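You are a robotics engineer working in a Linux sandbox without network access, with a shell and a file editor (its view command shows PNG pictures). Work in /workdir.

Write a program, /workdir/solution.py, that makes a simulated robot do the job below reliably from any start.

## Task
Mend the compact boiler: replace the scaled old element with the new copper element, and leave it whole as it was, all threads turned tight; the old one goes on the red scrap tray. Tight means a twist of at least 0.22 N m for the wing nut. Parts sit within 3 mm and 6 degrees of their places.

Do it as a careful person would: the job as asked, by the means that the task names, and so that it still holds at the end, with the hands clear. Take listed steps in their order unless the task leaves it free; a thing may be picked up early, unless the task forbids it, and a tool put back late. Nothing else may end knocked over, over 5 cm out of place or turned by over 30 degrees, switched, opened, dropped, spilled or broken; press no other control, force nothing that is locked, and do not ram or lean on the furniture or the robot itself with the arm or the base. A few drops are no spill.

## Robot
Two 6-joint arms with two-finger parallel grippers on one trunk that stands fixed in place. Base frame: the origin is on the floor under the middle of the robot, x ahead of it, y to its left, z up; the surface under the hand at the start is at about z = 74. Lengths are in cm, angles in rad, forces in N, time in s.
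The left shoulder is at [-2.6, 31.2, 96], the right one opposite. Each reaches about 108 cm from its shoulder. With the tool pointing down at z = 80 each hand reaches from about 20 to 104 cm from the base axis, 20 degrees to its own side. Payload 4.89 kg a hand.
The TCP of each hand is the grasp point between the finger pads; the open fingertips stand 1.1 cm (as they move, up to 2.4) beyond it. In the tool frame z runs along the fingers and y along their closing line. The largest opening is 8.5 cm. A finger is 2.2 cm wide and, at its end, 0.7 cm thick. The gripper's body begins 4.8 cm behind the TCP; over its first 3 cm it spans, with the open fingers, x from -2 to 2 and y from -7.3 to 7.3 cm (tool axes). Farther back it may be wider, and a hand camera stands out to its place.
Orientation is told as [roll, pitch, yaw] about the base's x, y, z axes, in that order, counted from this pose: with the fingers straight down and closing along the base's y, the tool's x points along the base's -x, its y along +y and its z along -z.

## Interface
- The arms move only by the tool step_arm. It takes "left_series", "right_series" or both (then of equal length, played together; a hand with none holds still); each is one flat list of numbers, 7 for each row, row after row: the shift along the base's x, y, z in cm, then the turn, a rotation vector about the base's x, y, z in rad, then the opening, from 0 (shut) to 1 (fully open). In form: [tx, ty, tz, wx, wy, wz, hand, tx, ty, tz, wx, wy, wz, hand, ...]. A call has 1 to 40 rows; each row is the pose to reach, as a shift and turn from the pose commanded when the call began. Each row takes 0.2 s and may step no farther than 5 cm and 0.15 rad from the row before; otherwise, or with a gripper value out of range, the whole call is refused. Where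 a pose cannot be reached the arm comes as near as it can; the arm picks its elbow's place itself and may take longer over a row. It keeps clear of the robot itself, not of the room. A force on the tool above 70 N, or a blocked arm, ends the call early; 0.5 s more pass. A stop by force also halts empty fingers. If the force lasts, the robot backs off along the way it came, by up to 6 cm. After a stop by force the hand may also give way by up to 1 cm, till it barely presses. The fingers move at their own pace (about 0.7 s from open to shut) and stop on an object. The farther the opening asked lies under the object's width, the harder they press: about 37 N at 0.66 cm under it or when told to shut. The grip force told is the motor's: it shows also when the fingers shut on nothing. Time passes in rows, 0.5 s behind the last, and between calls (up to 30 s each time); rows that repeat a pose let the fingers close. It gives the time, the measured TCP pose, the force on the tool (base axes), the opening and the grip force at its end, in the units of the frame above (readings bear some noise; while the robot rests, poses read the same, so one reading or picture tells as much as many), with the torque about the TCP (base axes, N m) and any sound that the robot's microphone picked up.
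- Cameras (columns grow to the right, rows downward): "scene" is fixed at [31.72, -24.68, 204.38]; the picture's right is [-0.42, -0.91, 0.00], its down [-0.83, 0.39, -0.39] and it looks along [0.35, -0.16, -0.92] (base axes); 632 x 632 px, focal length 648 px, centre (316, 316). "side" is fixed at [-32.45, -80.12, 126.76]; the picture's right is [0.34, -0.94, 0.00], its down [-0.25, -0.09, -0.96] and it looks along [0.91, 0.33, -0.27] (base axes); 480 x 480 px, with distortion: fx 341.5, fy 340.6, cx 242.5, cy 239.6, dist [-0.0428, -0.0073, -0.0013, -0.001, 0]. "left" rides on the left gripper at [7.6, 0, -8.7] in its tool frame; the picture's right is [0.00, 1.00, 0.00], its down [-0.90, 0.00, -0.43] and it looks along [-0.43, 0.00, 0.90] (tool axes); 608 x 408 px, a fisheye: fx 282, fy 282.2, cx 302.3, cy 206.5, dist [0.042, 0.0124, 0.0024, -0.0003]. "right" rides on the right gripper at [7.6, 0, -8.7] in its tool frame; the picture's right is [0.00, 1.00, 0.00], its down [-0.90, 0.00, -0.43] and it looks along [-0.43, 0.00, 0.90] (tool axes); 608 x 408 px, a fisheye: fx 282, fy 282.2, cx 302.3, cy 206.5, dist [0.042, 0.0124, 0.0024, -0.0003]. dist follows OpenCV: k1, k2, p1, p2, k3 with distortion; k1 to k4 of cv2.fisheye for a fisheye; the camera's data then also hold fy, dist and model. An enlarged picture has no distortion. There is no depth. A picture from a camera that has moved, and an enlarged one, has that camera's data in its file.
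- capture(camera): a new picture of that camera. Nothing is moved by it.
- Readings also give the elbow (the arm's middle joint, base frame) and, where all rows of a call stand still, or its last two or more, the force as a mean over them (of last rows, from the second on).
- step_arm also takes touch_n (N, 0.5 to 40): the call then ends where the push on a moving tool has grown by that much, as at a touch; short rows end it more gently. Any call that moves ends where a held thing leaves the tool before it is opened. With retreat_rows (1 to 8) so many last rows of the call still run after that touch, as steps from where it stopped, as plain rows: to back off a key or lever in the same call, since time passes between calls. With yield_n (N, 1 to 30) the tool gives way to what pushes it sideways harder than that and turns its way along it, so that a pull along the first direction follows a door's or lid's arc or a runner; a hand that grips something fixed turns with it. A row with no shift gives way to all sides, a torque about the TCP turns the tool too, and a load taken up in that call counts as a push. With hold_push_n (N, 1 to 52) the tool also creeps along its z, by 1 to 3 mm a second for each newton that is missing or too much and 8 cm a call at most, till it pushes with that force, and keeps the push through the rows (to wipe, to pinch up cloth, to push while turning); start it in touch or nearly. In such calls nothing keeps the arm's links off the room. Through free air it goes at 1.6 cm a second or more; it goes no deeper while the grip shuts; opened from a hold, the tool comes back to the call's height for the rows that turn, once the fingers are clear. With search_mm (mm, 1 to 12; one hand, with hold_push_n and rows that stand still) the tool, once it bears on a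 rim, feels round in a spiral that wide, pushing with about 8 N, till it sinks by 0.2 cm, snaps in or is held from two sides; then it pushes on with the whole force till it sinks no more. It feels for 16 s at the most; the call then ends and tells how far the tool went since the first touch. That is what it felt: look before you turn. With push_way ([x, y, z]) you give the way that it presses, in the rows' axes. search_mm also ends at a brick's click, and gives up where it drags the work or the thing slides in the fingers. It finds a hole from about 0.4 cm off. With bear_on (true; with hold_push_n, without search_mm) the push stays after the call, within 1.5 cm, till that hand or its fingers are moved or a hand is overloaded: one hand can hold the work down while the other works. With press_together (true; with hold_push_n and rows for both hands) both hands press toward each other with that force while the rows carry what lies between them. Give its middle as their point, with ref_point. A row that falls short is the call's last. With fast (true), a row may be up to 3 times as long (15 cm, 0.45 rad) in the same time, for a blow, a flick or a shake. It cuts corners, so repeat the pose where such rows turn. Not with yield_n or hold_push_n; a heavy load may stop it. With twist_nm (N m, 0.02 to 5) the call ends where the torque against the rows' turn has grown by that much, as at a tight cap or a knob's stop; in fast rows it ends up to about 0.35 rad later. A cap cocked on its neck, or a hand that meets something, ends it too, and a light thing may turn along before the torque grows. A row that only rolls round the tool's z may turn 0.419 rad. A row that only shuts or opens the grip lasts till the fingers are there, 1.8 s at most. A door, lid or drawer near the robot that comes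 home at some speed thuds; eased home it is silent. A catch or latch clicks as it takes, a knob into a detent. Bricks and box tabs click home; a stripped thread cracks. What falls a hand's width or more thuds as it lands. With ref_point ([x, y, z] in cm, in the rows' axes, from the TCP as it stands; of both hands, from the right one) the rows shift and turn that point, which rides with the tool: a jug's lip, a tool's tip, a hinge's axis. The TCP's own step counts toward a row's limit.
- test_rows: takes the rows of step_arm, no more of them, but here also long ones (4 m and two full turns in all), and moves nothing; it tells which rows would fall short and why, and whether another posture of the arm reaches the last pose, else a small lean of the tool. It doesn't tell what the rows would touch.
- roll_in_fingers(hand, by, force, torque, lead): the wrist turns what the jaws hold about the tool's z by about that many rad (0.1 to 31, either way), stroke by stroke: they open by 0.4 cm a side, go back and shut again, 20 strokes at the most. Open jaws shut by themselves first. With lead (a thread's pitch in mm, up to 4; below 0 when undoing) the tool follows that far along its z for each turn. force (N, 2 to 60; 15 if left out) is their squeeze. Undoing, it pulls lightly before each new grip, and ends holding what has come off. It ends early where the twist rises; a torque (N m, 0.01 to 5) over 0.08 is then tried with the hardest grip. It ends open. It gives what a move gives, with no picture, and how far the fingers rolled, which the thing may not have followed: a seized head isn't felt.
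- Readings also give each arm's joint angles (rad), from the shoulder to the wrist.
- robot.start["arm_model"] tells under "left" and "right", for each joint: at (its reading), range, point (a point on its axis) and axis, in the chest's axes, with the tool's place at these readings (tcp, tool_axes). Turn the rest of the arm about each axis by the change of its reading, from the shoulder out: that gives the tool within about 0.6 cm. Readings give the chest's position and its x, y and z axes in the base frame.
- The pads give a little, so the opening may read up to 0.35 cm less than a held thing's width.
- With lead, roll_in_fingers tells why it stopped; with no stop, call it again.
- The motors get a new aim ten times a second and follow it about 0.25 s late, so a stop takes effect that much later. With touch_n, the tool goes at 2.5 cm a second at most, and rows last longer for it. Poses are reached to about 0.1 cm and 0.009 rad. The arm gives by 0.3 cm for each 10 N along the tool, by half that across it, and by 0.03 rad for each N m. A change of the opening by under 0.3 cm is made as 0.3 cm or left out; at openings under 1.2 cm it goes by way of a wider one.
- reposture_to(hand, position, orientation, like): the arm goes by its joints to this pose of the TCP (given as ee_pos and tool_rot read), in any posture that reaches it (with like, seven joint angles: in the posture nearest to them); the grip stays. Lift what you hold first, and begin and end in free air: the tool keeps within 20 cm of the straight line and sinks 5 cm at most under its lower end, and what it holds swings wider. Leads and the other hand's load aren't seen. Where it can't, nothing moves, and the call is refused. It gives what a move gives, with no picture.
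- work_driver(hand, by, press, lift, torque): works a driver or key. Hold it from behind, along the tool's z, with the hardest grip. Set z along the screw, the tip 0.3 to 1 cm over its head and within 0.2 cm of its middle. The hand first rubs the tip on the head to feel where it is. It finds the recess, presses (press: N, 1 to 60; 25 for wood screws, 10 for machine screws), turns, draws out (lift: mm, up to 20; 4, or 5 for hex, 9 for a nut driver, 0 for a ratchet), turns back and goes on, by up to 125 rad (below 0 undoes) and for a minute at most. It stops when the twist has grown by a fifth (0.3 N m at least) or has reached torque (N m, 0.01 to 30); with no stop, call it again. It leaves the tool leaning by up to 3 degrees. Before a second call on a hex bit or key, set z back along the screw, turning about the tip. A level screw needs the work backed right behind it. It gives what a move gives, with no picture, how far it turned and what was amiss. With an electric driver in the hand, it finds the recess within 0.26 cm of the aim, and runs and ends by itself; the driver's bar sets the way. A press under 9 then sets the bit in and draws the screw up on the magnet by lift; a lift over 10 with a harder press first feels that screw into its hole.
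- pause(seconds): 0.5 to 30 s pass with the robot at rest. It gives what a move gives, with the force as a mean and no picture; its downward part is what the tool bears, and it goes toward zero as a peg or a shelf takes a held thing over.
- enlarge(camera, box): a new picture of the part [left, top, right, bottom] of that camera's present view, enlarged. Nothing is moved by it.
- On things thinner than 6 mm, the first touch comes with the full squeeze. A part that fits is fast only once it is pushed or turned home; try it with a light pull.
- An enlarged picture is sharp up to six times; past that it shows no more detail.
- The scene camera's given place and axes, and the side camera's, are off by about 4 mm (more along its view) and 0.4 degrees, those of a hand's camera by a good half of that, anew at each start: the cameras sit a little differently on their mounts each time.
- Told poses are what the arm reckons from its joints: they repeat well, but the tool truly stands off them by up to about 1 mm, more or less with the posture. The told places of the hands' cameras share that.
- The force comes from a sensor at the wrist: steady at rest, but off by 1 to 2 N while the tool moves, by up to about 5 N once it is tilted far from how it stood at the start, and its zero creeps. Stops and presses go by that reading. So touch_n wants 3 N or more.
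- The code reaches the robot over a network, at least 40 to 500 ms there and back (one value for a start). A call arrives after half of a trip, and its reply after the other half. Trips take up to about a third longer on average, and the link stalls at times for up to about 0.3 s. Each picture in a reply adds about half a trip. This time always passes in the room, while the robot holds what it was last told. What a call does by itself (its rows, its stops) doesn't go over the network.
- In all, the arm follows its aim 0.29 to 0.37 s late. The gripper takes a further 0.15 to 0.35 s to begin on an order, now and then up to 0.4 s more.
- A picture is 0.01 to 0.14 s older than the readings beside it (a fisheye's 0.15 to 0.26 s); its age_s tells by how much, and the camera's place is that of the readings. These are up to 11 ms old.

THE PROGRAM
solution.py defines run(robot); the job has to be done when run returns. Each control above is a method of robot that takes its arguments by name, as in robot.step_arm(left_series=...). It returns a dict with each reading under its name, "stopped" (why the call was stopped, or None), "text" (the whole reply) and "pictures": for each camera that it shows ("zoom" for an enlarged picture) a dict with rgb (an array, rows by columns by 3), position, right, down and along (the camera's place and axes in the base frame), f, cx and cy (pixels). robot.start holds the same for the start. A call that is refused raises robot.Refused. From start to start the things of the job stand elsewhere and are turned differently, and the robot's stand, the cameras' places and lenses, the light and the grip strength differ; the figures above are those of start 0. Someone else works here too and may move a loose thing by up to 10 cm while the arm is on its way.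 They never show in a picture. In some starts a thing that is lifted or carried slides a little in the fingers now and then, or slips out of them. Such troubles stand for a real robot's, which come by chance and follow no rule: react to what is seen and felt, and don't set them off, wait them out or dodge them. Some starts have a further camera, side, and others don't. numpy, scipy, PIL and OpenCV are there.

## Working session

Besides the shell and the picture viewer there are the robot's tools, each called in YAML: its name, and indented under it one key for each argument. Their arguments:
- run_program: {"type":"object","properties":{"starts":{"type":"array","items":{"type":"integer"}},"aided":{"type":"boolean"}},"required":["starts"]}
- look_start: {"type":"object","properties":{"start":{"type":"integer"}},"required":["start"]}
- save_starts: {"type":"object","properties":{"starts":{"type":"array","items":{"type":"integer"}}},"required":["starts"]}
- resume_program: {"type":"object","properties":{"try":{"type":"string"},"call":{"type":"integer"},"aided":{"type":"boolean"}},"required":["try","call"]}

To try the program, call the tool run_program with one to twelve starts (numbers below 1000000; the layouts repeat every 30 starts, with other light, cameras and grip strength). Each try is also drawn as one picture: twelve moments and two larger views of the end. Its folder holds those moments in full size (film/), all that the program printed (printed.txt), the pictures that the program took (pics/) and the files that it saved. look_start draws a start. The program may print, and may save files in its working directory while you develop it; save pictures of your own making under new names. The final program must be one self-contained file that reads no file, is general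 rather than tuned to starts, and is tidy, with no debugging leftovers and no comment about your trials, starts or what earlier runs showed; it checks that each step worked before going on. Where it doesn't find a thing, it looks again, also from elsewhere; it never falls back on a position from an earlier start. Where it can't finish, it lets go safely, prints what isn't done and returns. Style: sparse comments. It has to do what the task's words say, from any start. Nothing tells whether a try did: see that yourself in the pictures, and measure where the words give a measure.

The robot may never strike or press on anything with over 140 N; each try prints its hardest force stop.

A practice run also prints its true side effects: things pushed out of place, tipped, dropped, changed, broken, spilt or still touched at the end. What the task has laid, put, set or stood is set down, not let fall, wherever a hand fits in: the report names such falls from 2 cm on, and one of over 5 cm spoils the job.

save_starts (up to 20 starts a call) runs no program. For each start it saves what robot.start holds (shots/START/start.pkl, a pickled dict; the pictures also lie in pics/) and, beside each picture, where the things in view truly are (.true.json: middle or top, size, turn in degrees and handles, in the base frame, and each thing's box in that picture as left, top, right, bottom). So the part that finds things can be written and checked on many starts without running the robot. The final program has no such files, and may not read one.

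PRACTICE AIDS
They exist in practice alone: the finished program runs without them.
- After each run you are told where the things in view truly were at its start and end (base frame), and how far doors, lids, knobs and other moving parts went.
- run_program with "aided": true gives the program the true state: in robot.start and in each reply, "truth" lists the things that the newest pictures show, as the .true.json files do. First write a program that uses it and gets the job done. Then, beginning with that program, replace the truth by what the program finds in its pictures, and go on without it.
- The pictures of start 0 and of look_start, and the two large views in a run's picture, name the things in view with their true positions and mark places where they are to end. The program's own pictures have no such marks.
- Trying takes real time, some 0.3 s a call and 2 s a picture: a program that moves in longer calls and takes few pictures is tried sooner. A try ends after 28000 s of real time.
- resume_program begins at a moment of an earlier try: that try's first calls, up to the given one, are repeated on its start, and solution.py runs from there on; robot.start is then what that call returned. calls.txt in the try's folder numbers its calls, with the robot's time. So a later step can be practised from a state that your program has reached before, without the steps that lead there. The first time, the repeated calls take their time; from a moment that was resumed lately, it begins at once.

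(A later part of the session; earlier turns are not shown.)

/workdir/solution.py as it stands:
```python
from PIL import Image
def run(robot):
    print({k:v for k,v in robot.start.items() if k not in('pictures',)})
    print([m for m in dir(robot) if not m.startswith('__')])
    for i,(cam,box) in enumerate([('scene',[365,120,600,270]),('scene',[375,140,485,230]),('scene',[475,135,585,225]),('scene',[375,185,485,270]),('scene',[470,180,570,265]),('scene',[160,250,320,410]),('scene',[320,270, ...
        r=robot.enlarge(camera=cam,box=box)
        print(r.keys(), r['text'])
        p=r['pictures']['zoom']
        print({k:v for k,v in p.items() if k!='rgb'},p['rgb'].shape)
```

View /tmp/m0.png

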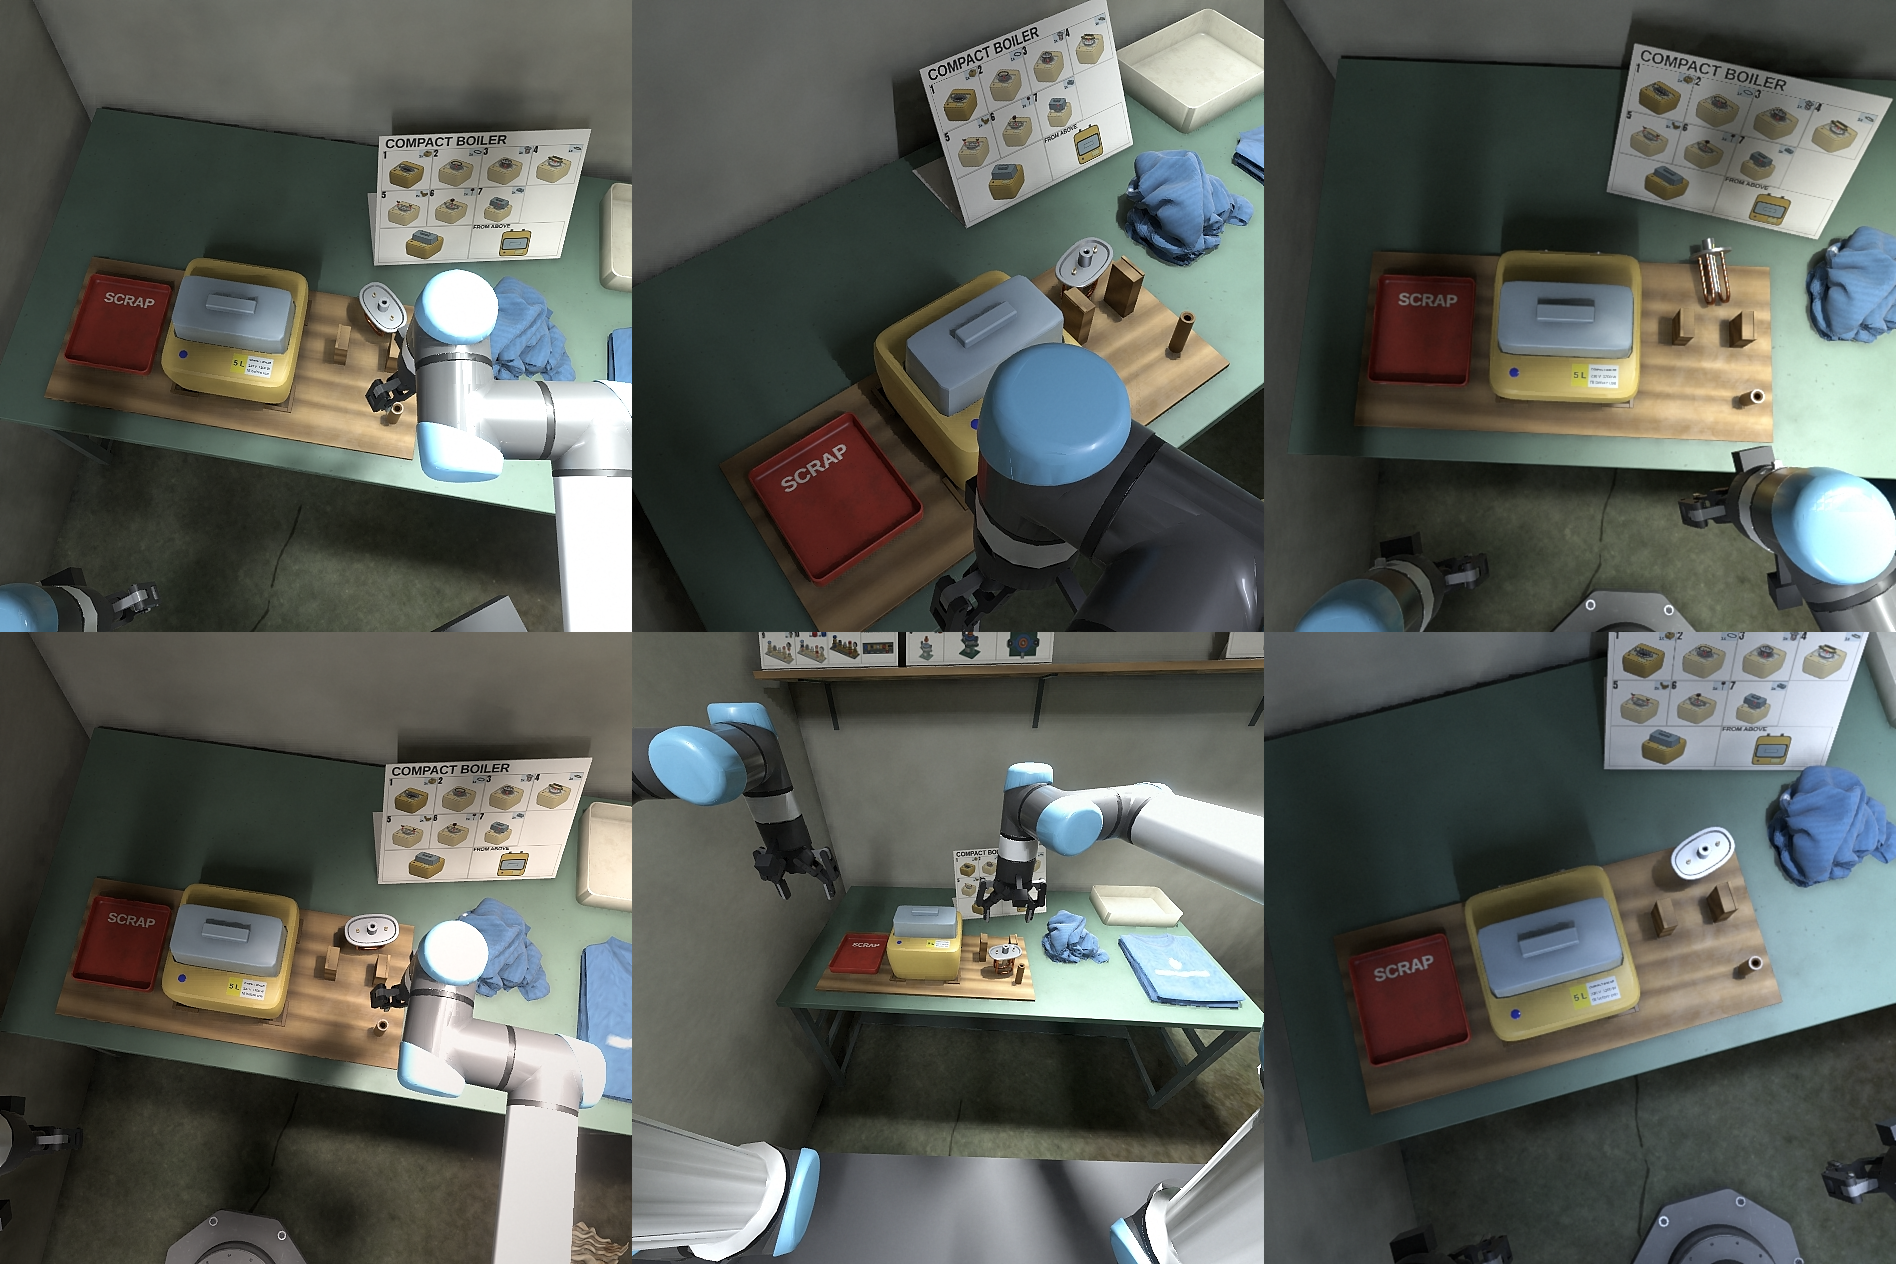

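View /tmp/m6.png

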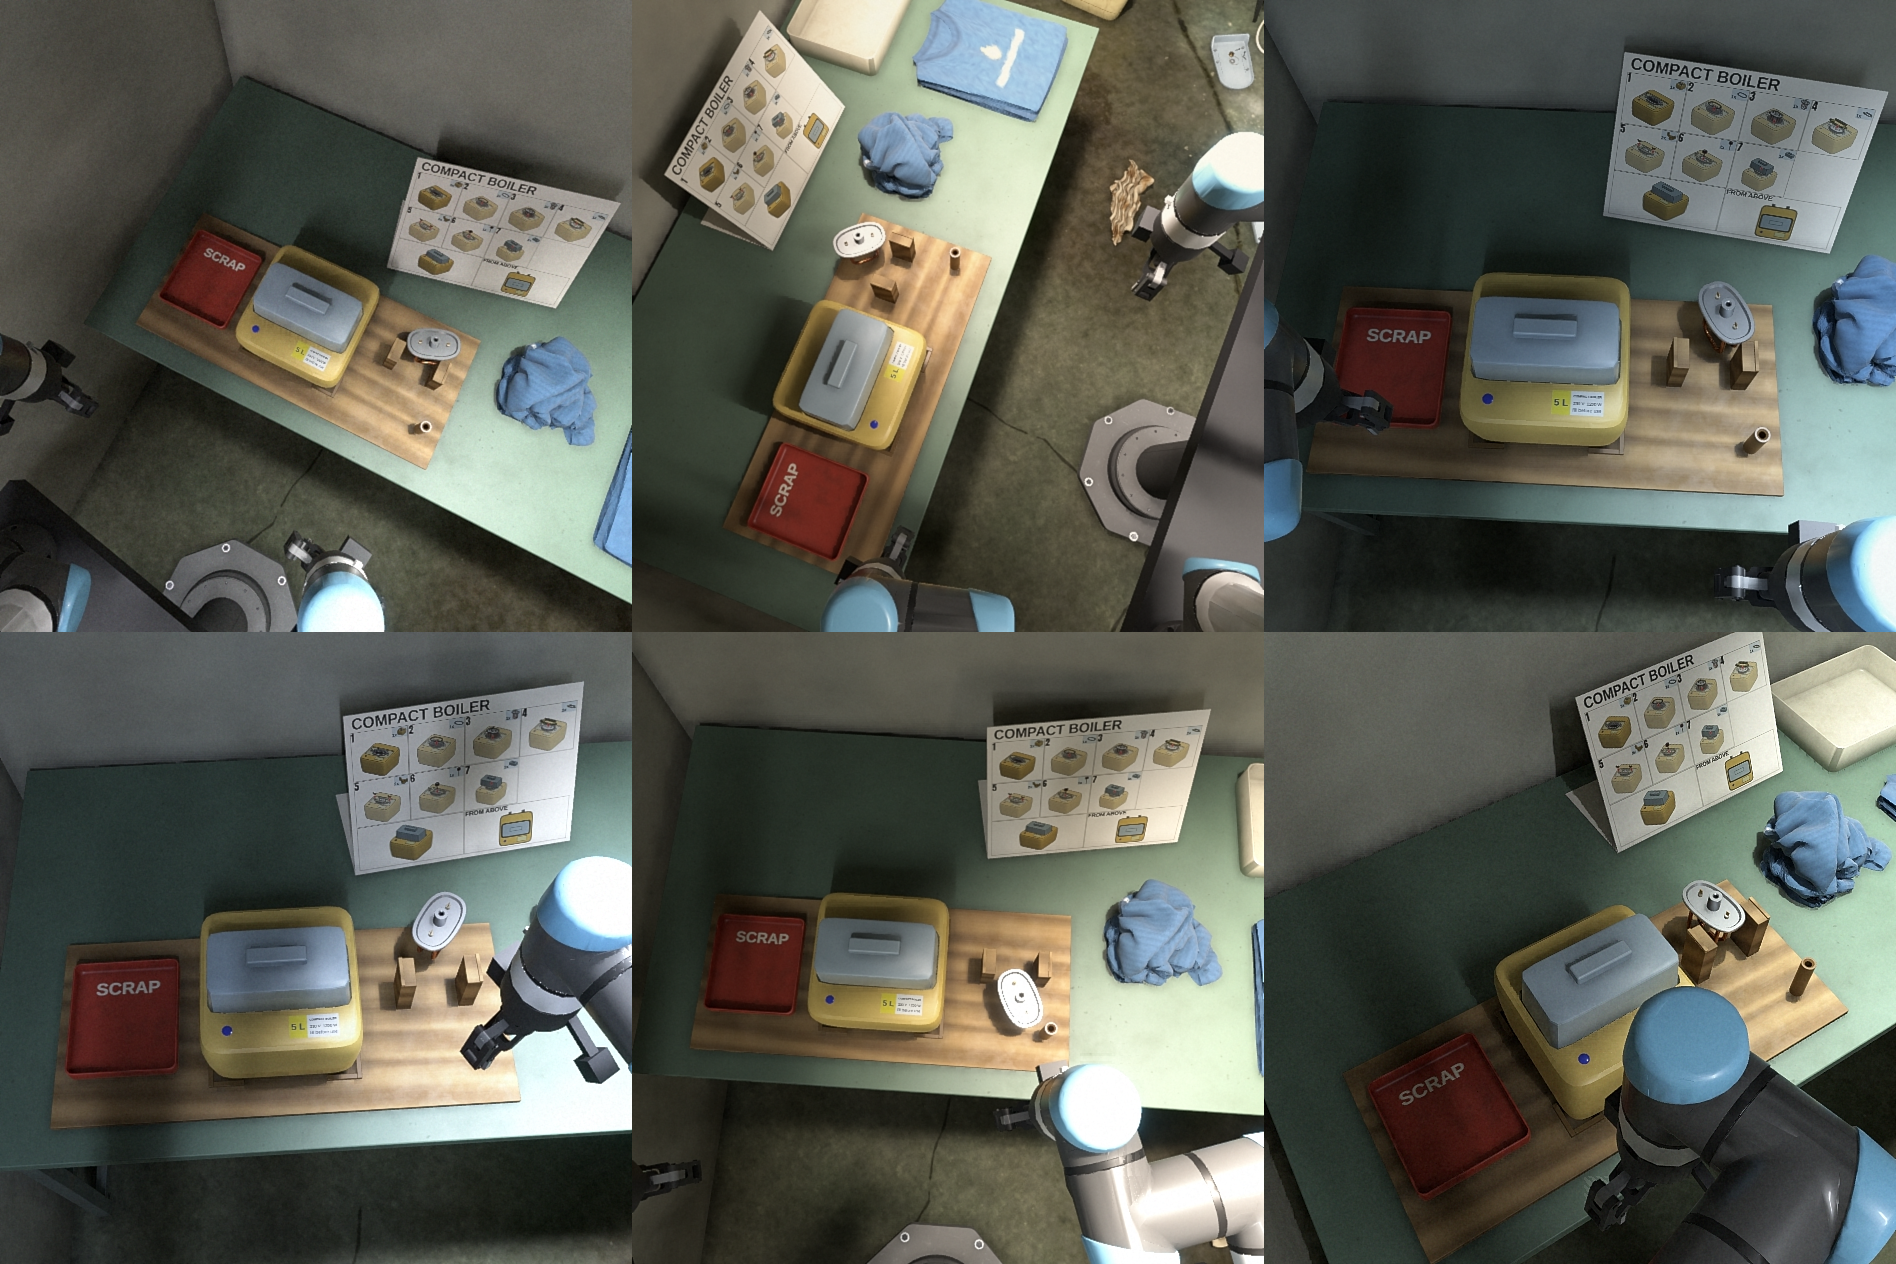

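View /tmp/m12.png

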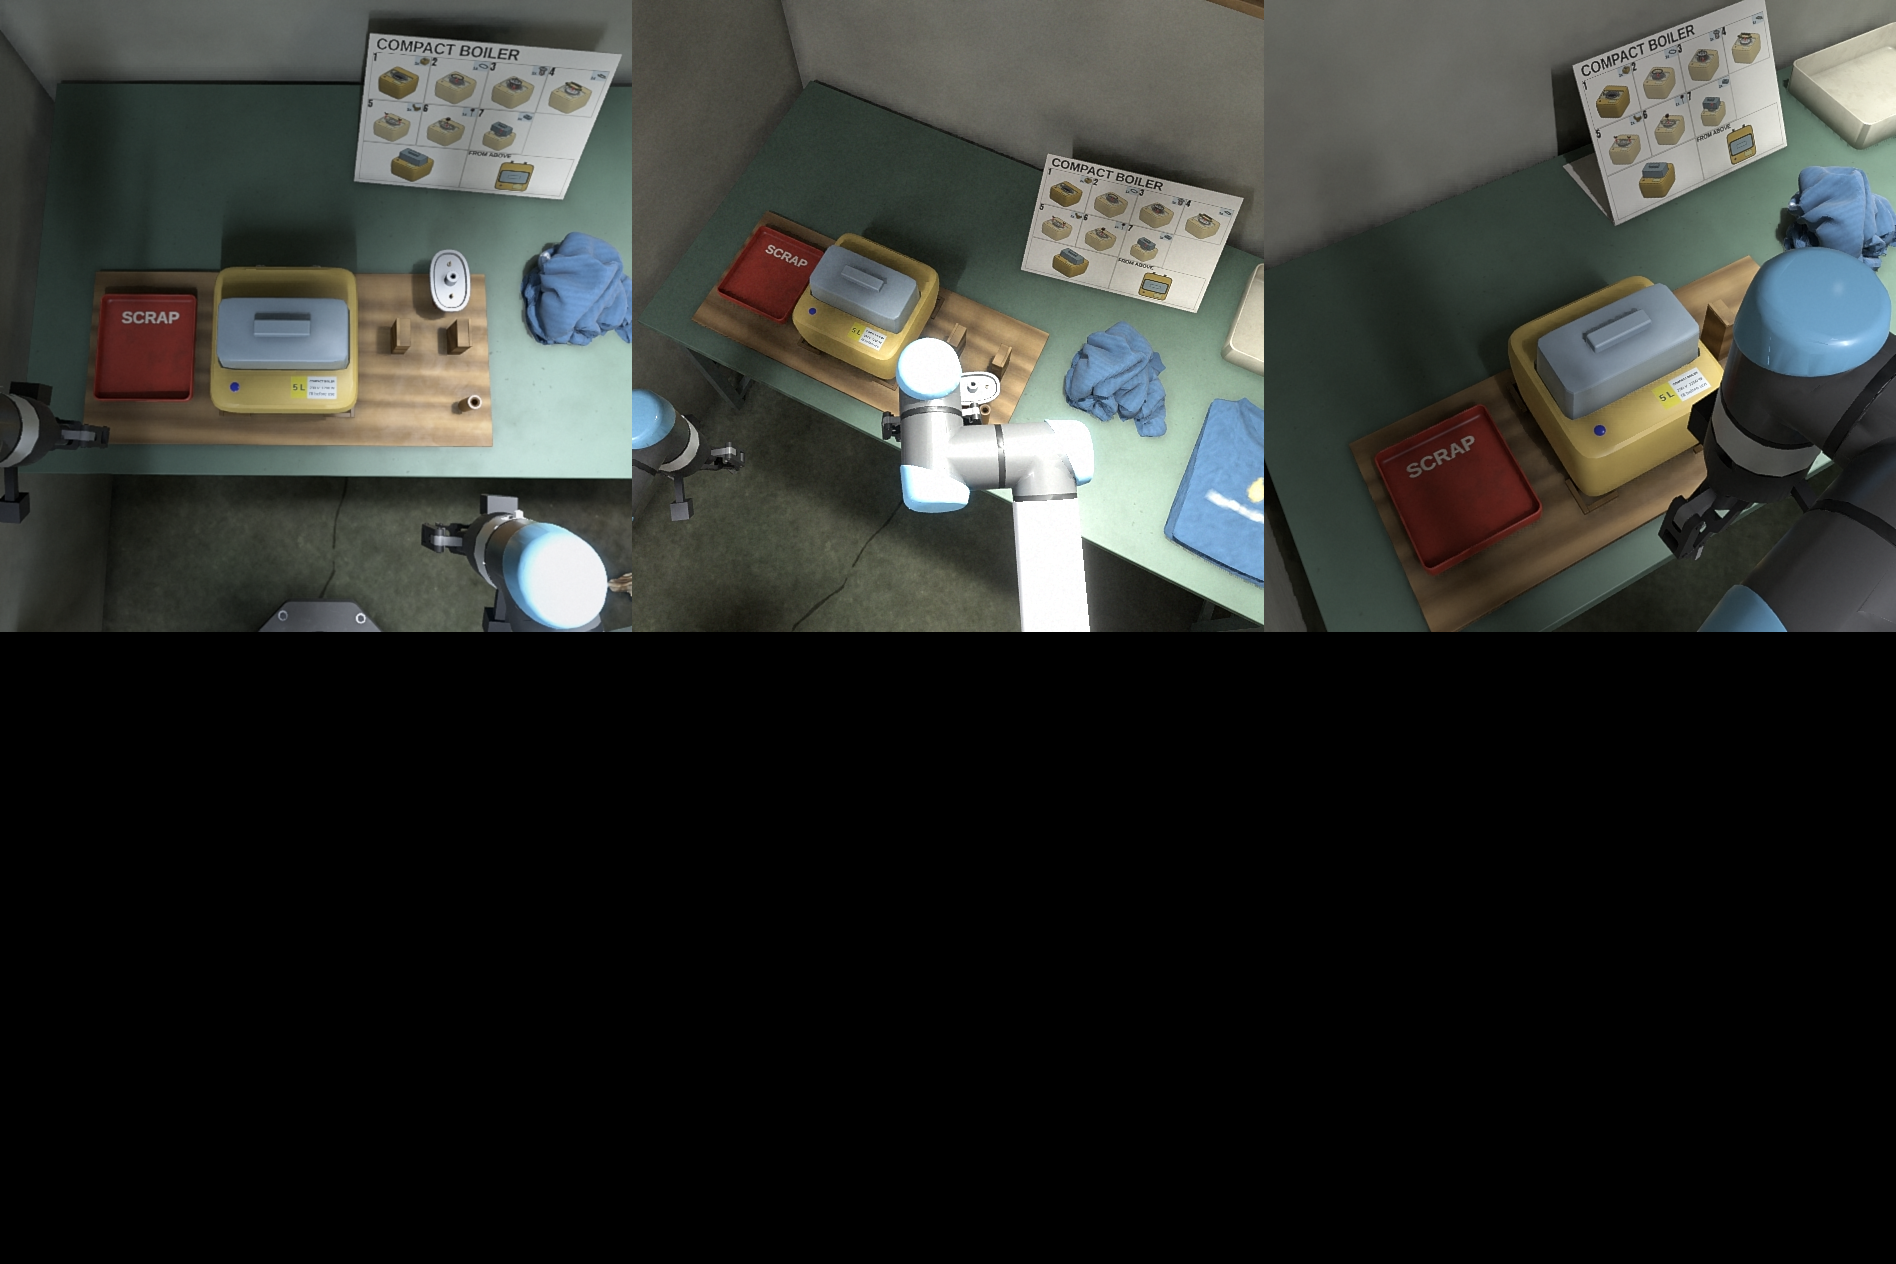

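```bash
mkdir -p /workdir/dev && cd /workdir/dev && cat > base0.py <<'E'
import math, time, json, pickle
import numpy as np, cv2
from scipy.spatial.transform import Rotation as Rot
np.set_printoptions(precision=3, suppress=True, linewidth=160)
R0 = np.diag([-1.0, 1.0, -1.0])
def rv(v): return Rot.from_rotvec(np.asarray(v, float)).as_matrix()
def rz(a): return rv([0, 0, a])
def down(yaw, tilt=0.0): return rz(yaw) @ rv([0, -tilt, 0]) @ R0
class Arm:
    def __init__(s, robot, side):
        s.robot, s.side = robot, side
        s.take(robot.start); s.cp, s.cR = s.p.copy(), s.R.copy(); s.g = min(1.0, s.width / 8.5)
        if s.grip > 5: s.g = 0
    def take(s, r):
        k = s.side + '_'
        s.r = r
        s.p = np.array(r[k + 'ee_pos']); s.R = Rot.from_euler('xyz', r[k + 'tool_rot']).as_matrix() @ R0
        s.f = np.array(r[k + 'ft_force']); s.tq = np.array(r[k + 'ft_torque'])
        s.width = r[k + 'opening']; s.grip = r[k + 'grasp_force']; s.q = np.array(r[k + 'joint angles'])
    def log(s, tag=''):
        print(f"{tag} t={s.r['t']} p={s.p} rot={s.r[s.side+'_tool_rot']} f={s.f} tq={s.tq} w={s.width} g={s.grip} q={s.q} stop={s.r['stopped']} pics={list(s.r.get('pictures',{}))}")
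        ex=[l for l in s.r['text'].split('\n') if not l.startswith(('t:','left_','right_','chest'))]
        if ex: print('    ', ex)
    def sync(s): s.cp, s.cR = s.p.copy(), s.R.copy()
    def path(s, pts, step=4.0, turn=0.14, hold=1, **kw):
        rows = []; p, R = s.cp, s.cR; g = s.g
        for q in pts:
            p1 = np.array(q[0], float); R1 = q[1] if len(q) > 1 and q[1] is not None else R
            g = q[2] if len(q) > 2 else g
            w = Rot.from_matrix(R1 @ R.T).as_rotvec()
            n = max(1, math.ceil(max(np.linalg.norm(p1 - p) / step, np.linalg.norm(w) / turn)))
            rows += [(p + (p1 - p) * i / n, rv(w * i / n) @ R, g) for i in range(1, n + 1)]
            p, R = p1, R1
        rows += [rows[-1]] * hold
        while rows:
            k = 0; flat = []
            for p, R, g in rows[:40]:
                w = Rot.from_matrix(R @ s.cR.T).as_rotvec()
                if np.linalg.norm(w) > 2.8: break
                flat += [*(p - s.cp), *w, g]; k += 1
            s.take(s.robot.step_arm(**{s.side + '_series': [float(x) for x in flat]}, **kw))
            s.cp, s.cR, s.g = rows[k - 1]; rows = rows[k:]
            if s.r['stopped']:
                s.sync(); break
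        return s.r
    def go(s, p, R=None, g=None, **kw): return s.path([(p, R, s.g if g is None else g)], **kw)
    def by(s, d, **kw): return s.go(s.cp + np.array(d, float), **kw)
    def jaw(s, cm, hold=4): return s.go(s.cp, g=cm / 8.5, hold=hold)
def truth(r, name):
    for t in r.get('truth', []):
        if t['name'] == name: return t
E
cat > mk.sh <<'E'
#!/bin/bash
cat /workdir/dev/base0.py "$1" > /workdir/solution.py
E
chmod +x mk.sh
cat > e1.py <<'E'
def run(robot):
    L=Arm(robot,'left')
    c=truth(robot.start,'service cover'); C=np.array(c['centre']); yaw=math.radians(c['yaw']+90)
    B=rz(yaw)
    L.go([C[0],C[1],108],down(yaw+math.pi/2*-1),g=4/8.5); L.log('above')
    print(L.r['truth'])
    L.go([C[0],C[1],97.6],step=2); L.log('down')
    L.jaw(0); L.log('shut')
    robot.enlarge(camera='left',box=[100,0,508,408])
    L.by([0,0,2],step=0.5); L.log('up')
    L.by([0,0,8],step=2); L.log('up')
    L.go([C[0]-2,C[1]+26.5,108]); L.log('over')
    L.go([C[0]-2,C[1]+26.5,87]); L.log('over')
    L.by([0,0,-5],touch_n=4,step=0.5); L.log('touch')
    L.jaw(5); L.log('open')
    L.go([C[0]-2,C[1]+26.5,108],g=1)
    L.go([C[0],C[1],106],down(yaw)); L.log('look')
    print(L.r['truth'])
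    robot.enlarge(camera='left',box=[100,0,508,408])
E
./mk.sh e1.py
```

```text
(no output)
```

run_program:
  starts: [8]
  aided: true

```text
start 8: the program ran to its end; ended at 27 s after 13 calls; force stops 0; side effects: none; picture: runs/003_start8/film.png
truly, at the start (base frame, cm): new copper element middle [90.1, -2.5, 81.3], turned 27.0 degrees; service cover middle [80.0, 25.2, 93.6], turned -88.0 degrees; red scrap tray top [78.9, 51.6, 75.6], turned -88.0 degrees; scrap tray middle [78.9, 51.6, 76.7], turned -88.0 degrees; compact boiler middle [81.0, 25.2, 83.9], turned -88.0 degrees
truly, at the end (base frame, cm): oval gasket middle [80.0, 25.2, 90.0], turned -88.0 degrees; new copper element middle [90.1, -2.5, 81.3], turned 27.0 degrees; clamp frame middle [80.0, 25.2, 91.5], turned -88.0 degrees; wing nut middle [79.7, 33.0, 92.2], turned -88.0 degrees; wing nut middle [80.4, 17.4, 92.2], turned -88.0 degrees; stem thermostat middle [80.0, 25.2, 90.2], turned -88.0 degrees; service cover middle [78.0, 51.7, 82.4], turned -88.0 degrees; scaled old element middle [80.0, 25.2, 87.1], turned -88.0 degrees; red scrap tray top [78.9, 51.6, 75.6], turned -88.0 degrees; compact boiler middle [81.0, 25.2, 83.9], turned -88.0 degrees; repair board middle [78.8, 25.1, 79.7], turned -88.0 degrees; scrap tray middle [78.9, 51.6, 76.7], turned -88.0 degrees
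 -1.485] stop=None pics=[]
     ["left joints allow a turn about the tool's z of: [1.571, -4.538]"]
over t=14.7 p=[ 78.02  51.69 107.99] rot=[-0.001, 0.002, -1.532] f=[-0.2 -1.  -1.7] tq=[ 0.17 -0.06 -0.01] w=2.61 g=46.4 q=[-0.318  0.552  0.     1.019  1.569  1.573 -1.85 ] stop=None pics=[]
     ["left joints allow a turn about the tool's z of: [1.047, -4.887]"]
over t=17.0 p=[77.95 51.7  87.19] rot=[-0.001, 0.0, -1.532] f=[-1.  -1.   3.6] tq=[-0.18  0.13  0.  ] w=2.61 g=46.6 q=[-0.319  0.674  0.     1.37   2.042  1.571 -1.852] stop=None pics=[]
     ["left joints allow a turn about the tool's z of: [1.047, -4.887]"]
touch t=18.3 p=[77.95 51.69 87.19] rot=[-0.001, 0.0, -1.532] f=[-0.8 -0.7 -0.2] tq=[ 0.21 -0.28 -0.02] w=2.61 g=46.6 q=[-0.319  0.674  0.     1.37   2.042  1.571 -1.852] stop=stopped in row 2 (left hand): the force on the tool changed by as much as was asked; the commanded pose now lies on the row's line, as far along as the tool got pics=[]
     ["left joints allow a turn about the tool's z of: [1.047, -4.887]", "stopped in row 2 (left hand): the force on the tool changed by as much as was asked; the commanded pose now lies on the row's line, as far along as the tool got"]
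open t=20.6 p=[78.03 51.71 87.2 ] rot=[-0.001, 0.0, -1.532] f=[-0.7 -0.6 -0.2] tq=[ 0.07 -0.09  0.01] w=5.01 g=0.0 q=[-0.319  0.675  0.     1.367  2.04   1.571 -1.852] stop=None pics=[]
     ["left joints allow a turn about the tool's z of: [1.047, -4.887]"]
look t=26.5 p=[ 80.07  25.16 105.91] rot=[0.004, 0.005, 0.035] f=[-0.7 -0.3 -0.2] tq=[ 0.03 -0.1   0.01] w=8.52 g=0.1 q=[0.047 0.649 0.    0.913 1.557 1.574 0.082] stop=None pics=[]
     ["left joints allow a turn about the tool's z of: [3.142, -2.967]"]
[{'name': 'new copper element', 'centre': [90.1, -2.5, 81.3], 'size': [11.6, 7.2, 12.3], 'yaw': 27.0, 'tilt': 6, 'foot_top_z': [74.6, 88.0]}, {'name': 'service cover', 'centre': [78.0, 51.7, 82.4], 'size': [21.4, 11.0, 8.3], 'yaw': -88.0, 'tilt': 0, 'foot_top_z': [78.2, 86.5]}, {'name': 'red scrap tray', 'top': [78.9, 51.6, 75.6], 'size': [17.0, 19.0], 'yaw': -88.0}, {'name': 'compact boiler', 'centre': [81.0, 25.2, 83.9], 'size': [25.0, 26.9, 17.4], 'yaw': -88.0, 'tilt': 0, 'foot_top_z': [75.2, 92.6]}, {'name': 'repair board', 'centre': [78.8, 25.1, 79.7], 'size': [76.0, 33.0, 11.4], 'yaw': -88.0, 'tilt': 0, 'foot_top_z': [74.0, 85.4]}, {'name': 'scrap tray', 'centre': [78.9, 51.6, 76.7], 'size': [18.0, 20.0, 3.0], 'yaw': -88.0, 'tilt': 0, 'foot_top_z': [75.2, 78.2]}]
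```

```bash
cd /workdir; head -c 2500 runs/003_start8/printed.txt; ls runs runs/003_start8/pics; cat runs/003_start8/calls.txt
```

```text
above t=3.2 p=[ 79.93  25.18 108.03] rot=[0.002, 0.004, -1.533] f=[-0.9 -0.4  0.2] tq=[ 0.04 -0.12 -0.01] w=3.99 g=0.0 q=[ 0.047  0.642  0.     0.873  1.517  1.574 -1.485] stop=None pics=[]
     ["left joints allow a turn about the tool's z of: [1.571, -4.538]"]
[{'name': 'new copper element', 'centre': [90.1, -2.5, 81.3], 'size': [11.6, 7.2, 12.3], 'yaw': 27.0, 'tilt': 6, 'foot_top_z': [74.6, 88.0]}, {'name': 'service cover', 'centre': [80.0, 25.2, 93.6], 'size': [21.4, 11.0, 8.3], 'yaw': -88.0, 'tilt': 0, 'foot_top_z': [89.4, 97.8]}, {'name': 'red scrap tray', 'top': [78.9, 51.6, 75.6], 'size': [17.0, 19.0], 'yaw': -88.0}, {'name': 'compact boiler', 'centre': [81.0, 25.2, 83.9], 'size': [25.0, 26.9, 17.4], 'yaw': -88.0, 'tilt': 0, 'foot_top_z': [75.2, 92.6]}, {'name': 'repair board', 'centre': [78.8, 25.1, 79.7], 'size': [76.0, 33.0, 11.4], 'yaw': -88.0, 'tilt': 0, 'foot_top_z': [74.0, 85.4]}, {'name': 'scrap tray', 'centre': [78.9, 51.6, 76.7], 'size': [18.0, 20.0, 3.0], 'yaw': -88.0, 'tilt': 0, 'foot_top_z': [75.2, 78.2]}]
down t=5.5 p=[79.99 25.17 98.21] rot=[-0.001, 0.002, -1.532] f=[-2.   0.  13.5] tq=[0.05 0.26 0.  ] w=4.08 g=2.7 q=[ 0.047  0.665  0.     1.086  1.749  1.573 -1.485] stop=None pics=[]
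     ["left joints allow a turn about the tool's z of: [1.571, -4.538]"]
shut t=7.9 p=[79.99 25.15 98.38] rot=[-0.001, 0.0, -1.532] f=[-3.1  0.5 16. ] tq=[ 0.    0.11 -0.01] w=2.61 g=46.9 q=[ 0.045  0.665  0.     1.084  1.745  1.571 -1.485] stop=None pics=[]
     ["left joints allow a turn about the tool's z of: [1.571, -4.538]"]
up t=10.2 p=[80.04 25.16 99.6 ] rot=[-0.001, 0.002, -1.532] f=[-0.1 -0.2 -1.7] tq=[ 0.04 -0.02  0.01] w=2.61 g=47.2 q=[ 0.047  0.658  0.     1.061  1.717  1.573 -1.485] stop=None pics=[]
     ["left joints allow a turn about the tool's z of: [1.571, -4.538]", 'heard: pop']
up t=12.2 p=[ 80.05  25.16 107.58] rot=[-0.001, 0.002, -1.532] f=[-0.3 -0.4 -2. ] tq=[ 0.08 -0.05 -0.01] w=2.61 g=46.9 q=[ 0.047  0.648  0.     0.874  1.518  1.573 -1.485] stop=None pics=[]
     ["left joints allow a turn about the tool's z of: [1.571, -4.538]"]
over t=14.7 p=[ 78.02  51.69 107.99] rot=[-0.001, 0.002, -1.532] f=[-0.2 -1.  -1.7] tq=[ 0.17 -0.06 -0.01] w=2.61 g=46.4 q=[-0.318  0.552  0.     1.019  1.569  1.573 -1.85 ] stop=None pics=[]
     ["left joints allow a turn about the tool's z of: [1.047, -4.887]"]
over t=17.0 p=[77.95 51.7  87.19] rot=[-0.001, 0.0, -1.532] f=[-1.  -1.   3.6] tq=[-0.18  0.13  0.  ] w=2.61 g=46.6 q=[-0.319  0.674  0.   runs:
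001_start0
003_start8

runs/003_start8/pics:
000_left.json
000_left.png
000_right.json
000_right.png
000_scene.json
000_scene.png
005_zoom.json
005_zoom.png
017_zoom.json
017_zoom.png
1 3.2 s step_arm
2 5.5 s step_arm
3 7.9 s step_arm
4 8.2 s enlarge
5 10.2 s step_arm
6 12.2 s step_arm
7 14.7 s step_arm
8 17.0 s step_arm
9 18.3 s step_arm
10 20.6 s step_arm
11 22.9 s step_arm
12 26.5 s step_arm
13 26.8 s enlarge
```

View /workdir/runs/003_start8/film.png

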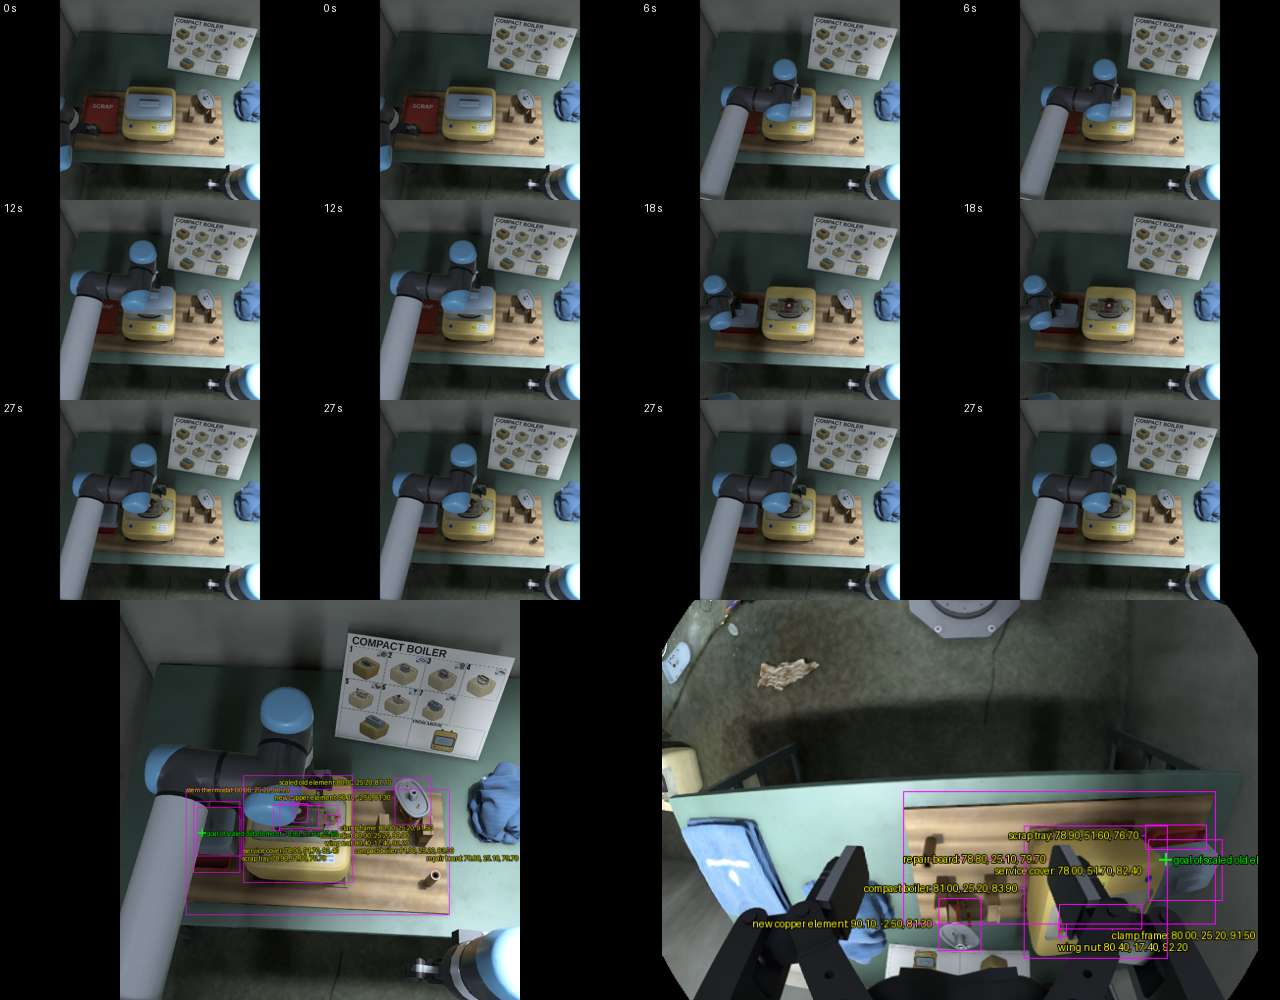

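View /workdir/runs/003_start8/pics/017_zoom.png

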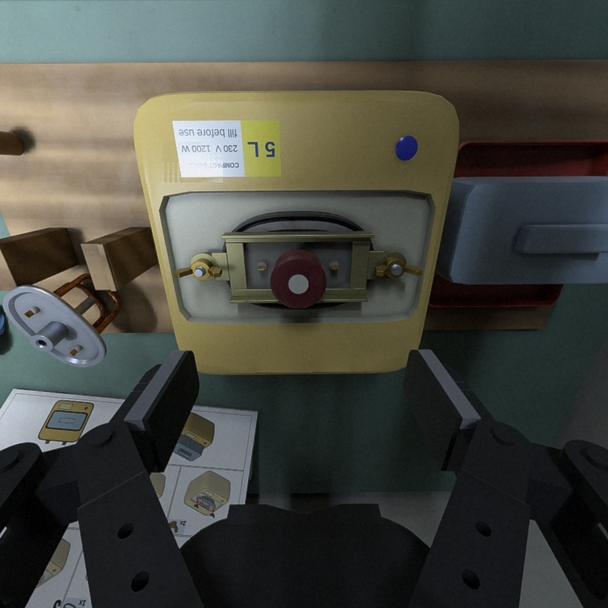

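View /workdir/runs/003_start8/pics/005_zoom.png

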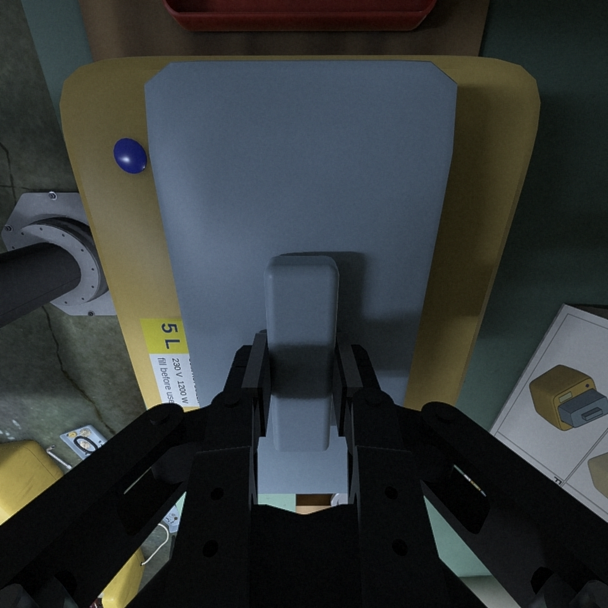

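```bash
cd /workdir/dev && cat >> base0.py <<'E'
CAMP = np.array([7.6, 0, -8.7]); CAMR = np.array([[0, 1, 0], [-0.9025, 0, -0.4307], [-0.4307, 0, 0.9025]])
def fish(arm, P, cam):
    c = CAMR @ (arm.R.T @ (np.asarray(P) - arm.p) - CAMP)
    r = math.hypot(c[0], c[1]); th = math.atan2(r, c[2]); k = cam['dist']
    d = th * (1 + k[0] * th**2 + k[1] * th**4 + k[2] * th**6 + k[3] * th**8)
    return np.array([cam['cx'] + cam['f'] * d * c[0] / max(r, 1e-9), cam['cy'] + cam['fy'] * d * c[1] / max(r, 1e-9)]), np.linalg.norm(c)
LENS = dict(f=282., fy=282.2, cx=302.3, cy=206.5, dist=[0.042, 0.0124, 0.0024, -0.0003])
SHOTS = []
def zoom(arm, P, rad, tag=''):
    uv, d = fish(arm, P, LENS); h = max(40, 282 * math.atan(rad / d))
    box = [max(0, uv[0] - h), max(0, uv[1] - h), min(608, uv[0] + h), min(408, uv[1] + h)]
    r = arm.robot.enlarge(camera=arm.side, box=[int(b) for b in box])
    SHOTS.append(dict(tag=tag, pic=r['pictures']['zoom'], truth=r.get('truth'), p=arm.p, R=arm.R, side=arm.side))
    pickle.dump(SHOTS, open('shots.pkl', 'wb'))
    return r
def aim(P, yaw, tilt, dist):
    R = down(yaw, tilt)
    return np.asarray(P) - R @ (CAMP + CAMR[2] * dist), R
E
cat > e2.py <<'E'
def run(robot):
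    L=Arm(robot,'left')
    C=np.array([80.0,25.2,0]); yaw=math.radians(2); B=rz(yaw)
    W=lambda x,y,z: C+B@np.array([x,y,z])
    r=robot.capture(camera='left'); print({k:v for k,v in r['pictures']['left'].items() if k!='rgb'})
    for t in r['truth']: print(t)
    for yw,tl,d in [(0,0,22),(0,0.5,24),(-1.57,0,22),(-1.57,0.5,24),(1.57,0,22),(0,-0.44,22)]:
        p,R=aim(W(0,0,92),yaw+yw,tl,d)
        L.go(p,R); L.log()
        zoom(L,W(0,0,92),11,'all')
        if yw==0:
            zoom(L,W(0,7.8,92),3.5,'nutL')
            zoom(L,W(0,0,93),5,'thermo')
E
./mk.sh e2.py
```

```text
(no output)
```

resume_program:
  try: "003_start8"
  call: 12
  aided: true

```text
start 8: the program ran to its end; ended at 50 s after 20 calls; force stops 0; side effects: none; picture: runs/004_start8/film.png
truly, at the start (base frame, cm): new copper element middle [90.1, -2.5, 81.3], turned 27.0 degrees; service cover middle [80.0, 25.2, 93.6], turned -88.0 degrees; red scrap tray top [78.9, 51.6, 75.6], turned -88.0 degrees; scrap tray middle [78.9, 51.6, 76.7], turned -88.0 degrees; compact boiler middle [81.0, 25.2, 83.9], turned -88.0 degrees
truly, at the end (base frame, cm): oval gasket middle [80.0, 25.2, 90.0], turned -88.0 degrees; new copper element middle [90.1, -2.5, 81.3], turned 27.0 degrees; clamp frame middle [80.0, 25.2, 91.5], turned -88.0 degrees; wing nut middle [79.7, 33.0, 92.2], turned -88.0 degrees; wing nut middle [80.4, 17.4, 92.2], turned -88.0 degrees; stem thermostat middle [80.0, 25.2, 90.2], turned -88.0 degrees; service cover middle [78.0, 51.7, 82.4], turned -88.0 degrees; scaled old element middle [80.0, 25.2, 87.1], turned -88.0 degrees; compact boiler middle [81.0, 25.2, 83.9], turned -88.0 degrees; repair board middle [78.8, 25.1, 79.7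], turned -88.0 degrees; scrap tray middle [78.9, 51.6, 76.7], turned -88.0 degrees
: -88.0, 'tilt': 0, 'foot_top_z': [85.2, 95.2]}
{'name': 'service cover', 'centre': [78.0, 51.7, 82.4], 'size': [21.4, 11.0, 8.3], 'yaw': -88.0, 'tilt': 0, 'foot_top_z': [78.2, 86.5]}
{'name': 'scaled old element', 'centre': [80.0, 25.2, 87.1], 'size': [11.6, 7.2, 12.3], 'yaw': -88.0, 'tilt': 0, 'foot_top_z': [80.9, 93.2]}
{'name': 'red scrap tray', 'top': [78.9, 51.6, 75.6], 'size': [17.0, 19.0], 'yaw': -88.0}
{'name': 'compact boiler', 'centre': [81.0, 25.2, 83.9], 'size': [25.0, 26.9, 17.4], 'yaw': -88.0, 'tilt': 0, 'foot_top_z': [75.2, 92.6]}
{'name': 'repair board', 'centre': [78.8, 25.1, 79.7], 'size': [76.0, 33.0, 11.4], 'yaw': -88.0, 'tilt': 0, 'foot_top_z': [74.0, 85.4]}
{'name': 'scrap tray', 'centre': [78.9, 51.6, 76.7], 'size': [18.0, 20.0, 3.0], 'yaw': -88.0, 'tilt': 0, 'foot_top_z': [75.2, 78.2]}
 t=28.2 p=[ 78.11  25.15 103.21] rot=[-0.005, -0.005, 0.035] f=[-0.5 -0.4  0.1] tq=[ 0.05 -0.07  0.01] w=8.52 g=0.1 q=[0.047 0.59  0.    1.08  1.677 1.567 0.08 ] stop=None pics=[]
     ["left joints allow a turn about the tool's z of: [3.142, -2.967]"]
 t=31.2 p=[ 71.36  24.91 102.12] rot=[-0.004, -0.505, 0.033] f=[-0.9  0.   1.5] tq=[-0.04  0.02 -0.04] w=8.52 g=0.1 q=[0.073 0.272 0.    1.787 2.562 1.62  0.094] stop=None pics=[]
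     ["left joints allow a turn about the tool's z of: [3.142, -2.967]"]
 t=35.8 p=[ 79.88  27.1  103.15] rot=[-0.009, -0.003, -1.539] f=[-0.7 -0.2  0.2] tq=[ 0.04 -0.09  0.  ] w=8.52 g=0.0 q=[ 0.019  0.635  0.     1.005  1.634  1.567 -1.52 ] stop=None pics=[]
     ["left joints allow a turn about the tool's z of: [1.396, -4.538]"]
 t=38.1 p=[ 79.66  33.82 102.14] rot=[0.0, -0.499, -1.543] f=[-0.7 -2.6 -0.8] tq=[ 0.25 -0.17  0.03] w=8.52 g=0.1 q=[-0.23   0.59   0.     1.157  1.639  1.084 -1.799] stop=None pics=[]
     ["left joints allow a turn about the tool's z of: [1.222, -4.712]"]
 t=45.2 p=[ 80.06  23.32 103.15] rot=[-0.005, -0.009, 1.599] f=[-0.5 -0.7 -0.1] tq=[ 0.1  -0.07  0.01] w=8.52 g=0.1 q=[0.073 0.658 0.    0.972 1.634 1.58  1.672] stop=None pics=[]
     ["left joints allow a turn about the tool's z of: [4.712, -1.396]"]
 t=48.5 p=[ 82.14  24.85 102.95] rot=[0.065, 0.33, 0.445] f=[-0.6 -1.1 -0.8] tq=[ 0.15 -0.08 -0.03] w=8.52 g=0.0 q=[0.021 1.133 0.    0.045 0.855 1.484 0.44 ] stop=None pics=[]
     ['left hand out of reach, approached as far as the arm can: row 10 (row 10: joint 3 at its end (1 is at the shoulder); short by 0.4 cm and 0.14 rad)', "left joints allow a turn about the tool's z of: [3.491, -2.618]"]
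```

```bash
cd /workdir; head -c 1500 runs/004_start8/printed.txt; ls runs/004_start8 runs/004_start8/pics; cat > dev/tile.py <<'E'
import sys
from PIL import Image
out=sys.argv[1]; cols=int(sys.argv[2]); fs=sys.argv[3:]
ims=[Image.open(f).convert('RGB') for f in fs]
w=max(i.width for i in ims); h=max(i.height for i in ims)
W=Image.new('RGB',(w*cols,h*((len(ims)+cols-1)//cols)))
for j,im in enumerate(ims): W.paste(im,((j%cols)*w,(j//cols)*h))
W.save(out)
E
ls runs/004_start8/pics/*zoom.png | head -20; python3 dev/tile.py /tmp/a.png 3 $(ls runs/004_start8/pics/*zoom.png | tail -12 | head -6);  python3 dev/tile.py /tmp/b.png 3 $(ls runs/004_start8/pics/*zoom.png | tail -6|head -3)
```

```text
{'position': array([ 72.5 ,  24.92, 114.7 ]), 'right': array([-0.035,  0.999,  0.005]), 'down': array([0.904, 0.03 , 0.426]), 'along': array([ 0.426,  0.019, -0.904]), 'f': 282.0, 'cx': 302.3, 'cy': 206.5, 'fy': 282.2, 'dist': array([ 0.042,  0.012,  0.002, -0.   ]), 'model': 'fisheye', 'age_s': 0.215}
{'name': 'oval gasket', 'centre': [80.0, 25.2, 90.0], 'size': [11.4, 7.2, 0.4], 'yaw': -88.0, 'tilt': 0, 'foot_top_z': [89.8, 90.2]}
{'name': 'new copper element', 'centre': [90.1, -2.5, 81.3], 'size': [11.6, 7.2, 12.3], 'yaw': 27.0, 'tilt': 6, 'foot_top_z': [74.6, 88.0]}
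{'name': 'clamp frame', 'centre': [80.0, 25.2, 91.5], 'size': [17.8, 5.6, 1.4], 'yaw': -88.0, 'tilt': 0, 'foot_top_z': [90.8, 92.2]}
{'name': 'wing nut', 'centre': [79.7, 33.0, 92.2], 'size': [3.6, 1.5, 2.1], 'yaw': -88.0, 'tilt': 0, 'foot_top_z': [91.1, 93.2]}
{'name': 'wing nut', 'centre': [80.4, 17.4, 92.2], 'size': [3.6, 1.5, 2.1], 'yaw': -88.0, 'tilt': 0, 'foot_top_z': [91.1, 93.2]}
{'name': 'stem thermostat', 'centre': [80.0, 25.2, 90.2], 'size': [4.0, 4.0, 10.0], 'yaw': -88.0, 'tilt': 0, 'foot_top_z': [85.2, 95.2]}
{'name': 'service cover', 'centre': [78.0, 51.7, 82.4], 'size': [21.4, 11.0, 8.3], 'yaw': -88.0, 'tilt': 0, 'foot_top_z': [78.2, 86.5]}
{'name': 'scaled old element', 'centre': [80.0, 25.2, 87.1], 'size': [11.6, 7.2, 12.3], 'yaw': -88.0, 'tilt': 0, 'foot_top_z': [80.9, 93.2]}
{'name': 'red scrap tray', 'top': [78.9, 51.6, 75.6], 'size': [17.0, 19.0], 'yaw': -88.0}
{'name': 'compact boiler', 'runs/004_start8:
calls.txt
film
film.png
pics
printed.txt
shots.pkl
solution.py

runs/004_start8/pics:
018_left.json
018_left.png
020_zoom.json
020_zoom.png
021_zoom.json
021_zoom.png
022_zoom.json
022_zoom.png
024_zoom.json
024_zoom.png
025_zoom.json
025_zoom.png
027_zoom.json
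027_zoom.png
029_zoom.json
029_zoom.png
032_zoom.json
032_zoom.png
036_zoom.json
036_zoom.png
039_zoom.json
039_zoom.png
040_zoom.json
040_zoom.png
041_zoom.json
041_zoom.png
runs/004_start8/pics/020_zoom.png
runs/004_start8/pics/021_zoom.png
runs/004_start8/pics/022_zoom.png
runs/004_start8/pics/024_zoom.png
runs/004_start8/pics/025_zoom.png
runs/004_start8/pics/027_zoom.png
runs/004_start8/pics/029_zoom.png
runs/004_start8/pics/032_zoom.png
runs/004_start8/pics/036_zoom.png
runs/004_start8/pics/039_zoom.png
runs/004_start8/pics/040_zoom.png
runs/004_start8/pics/041_zoom.png
```

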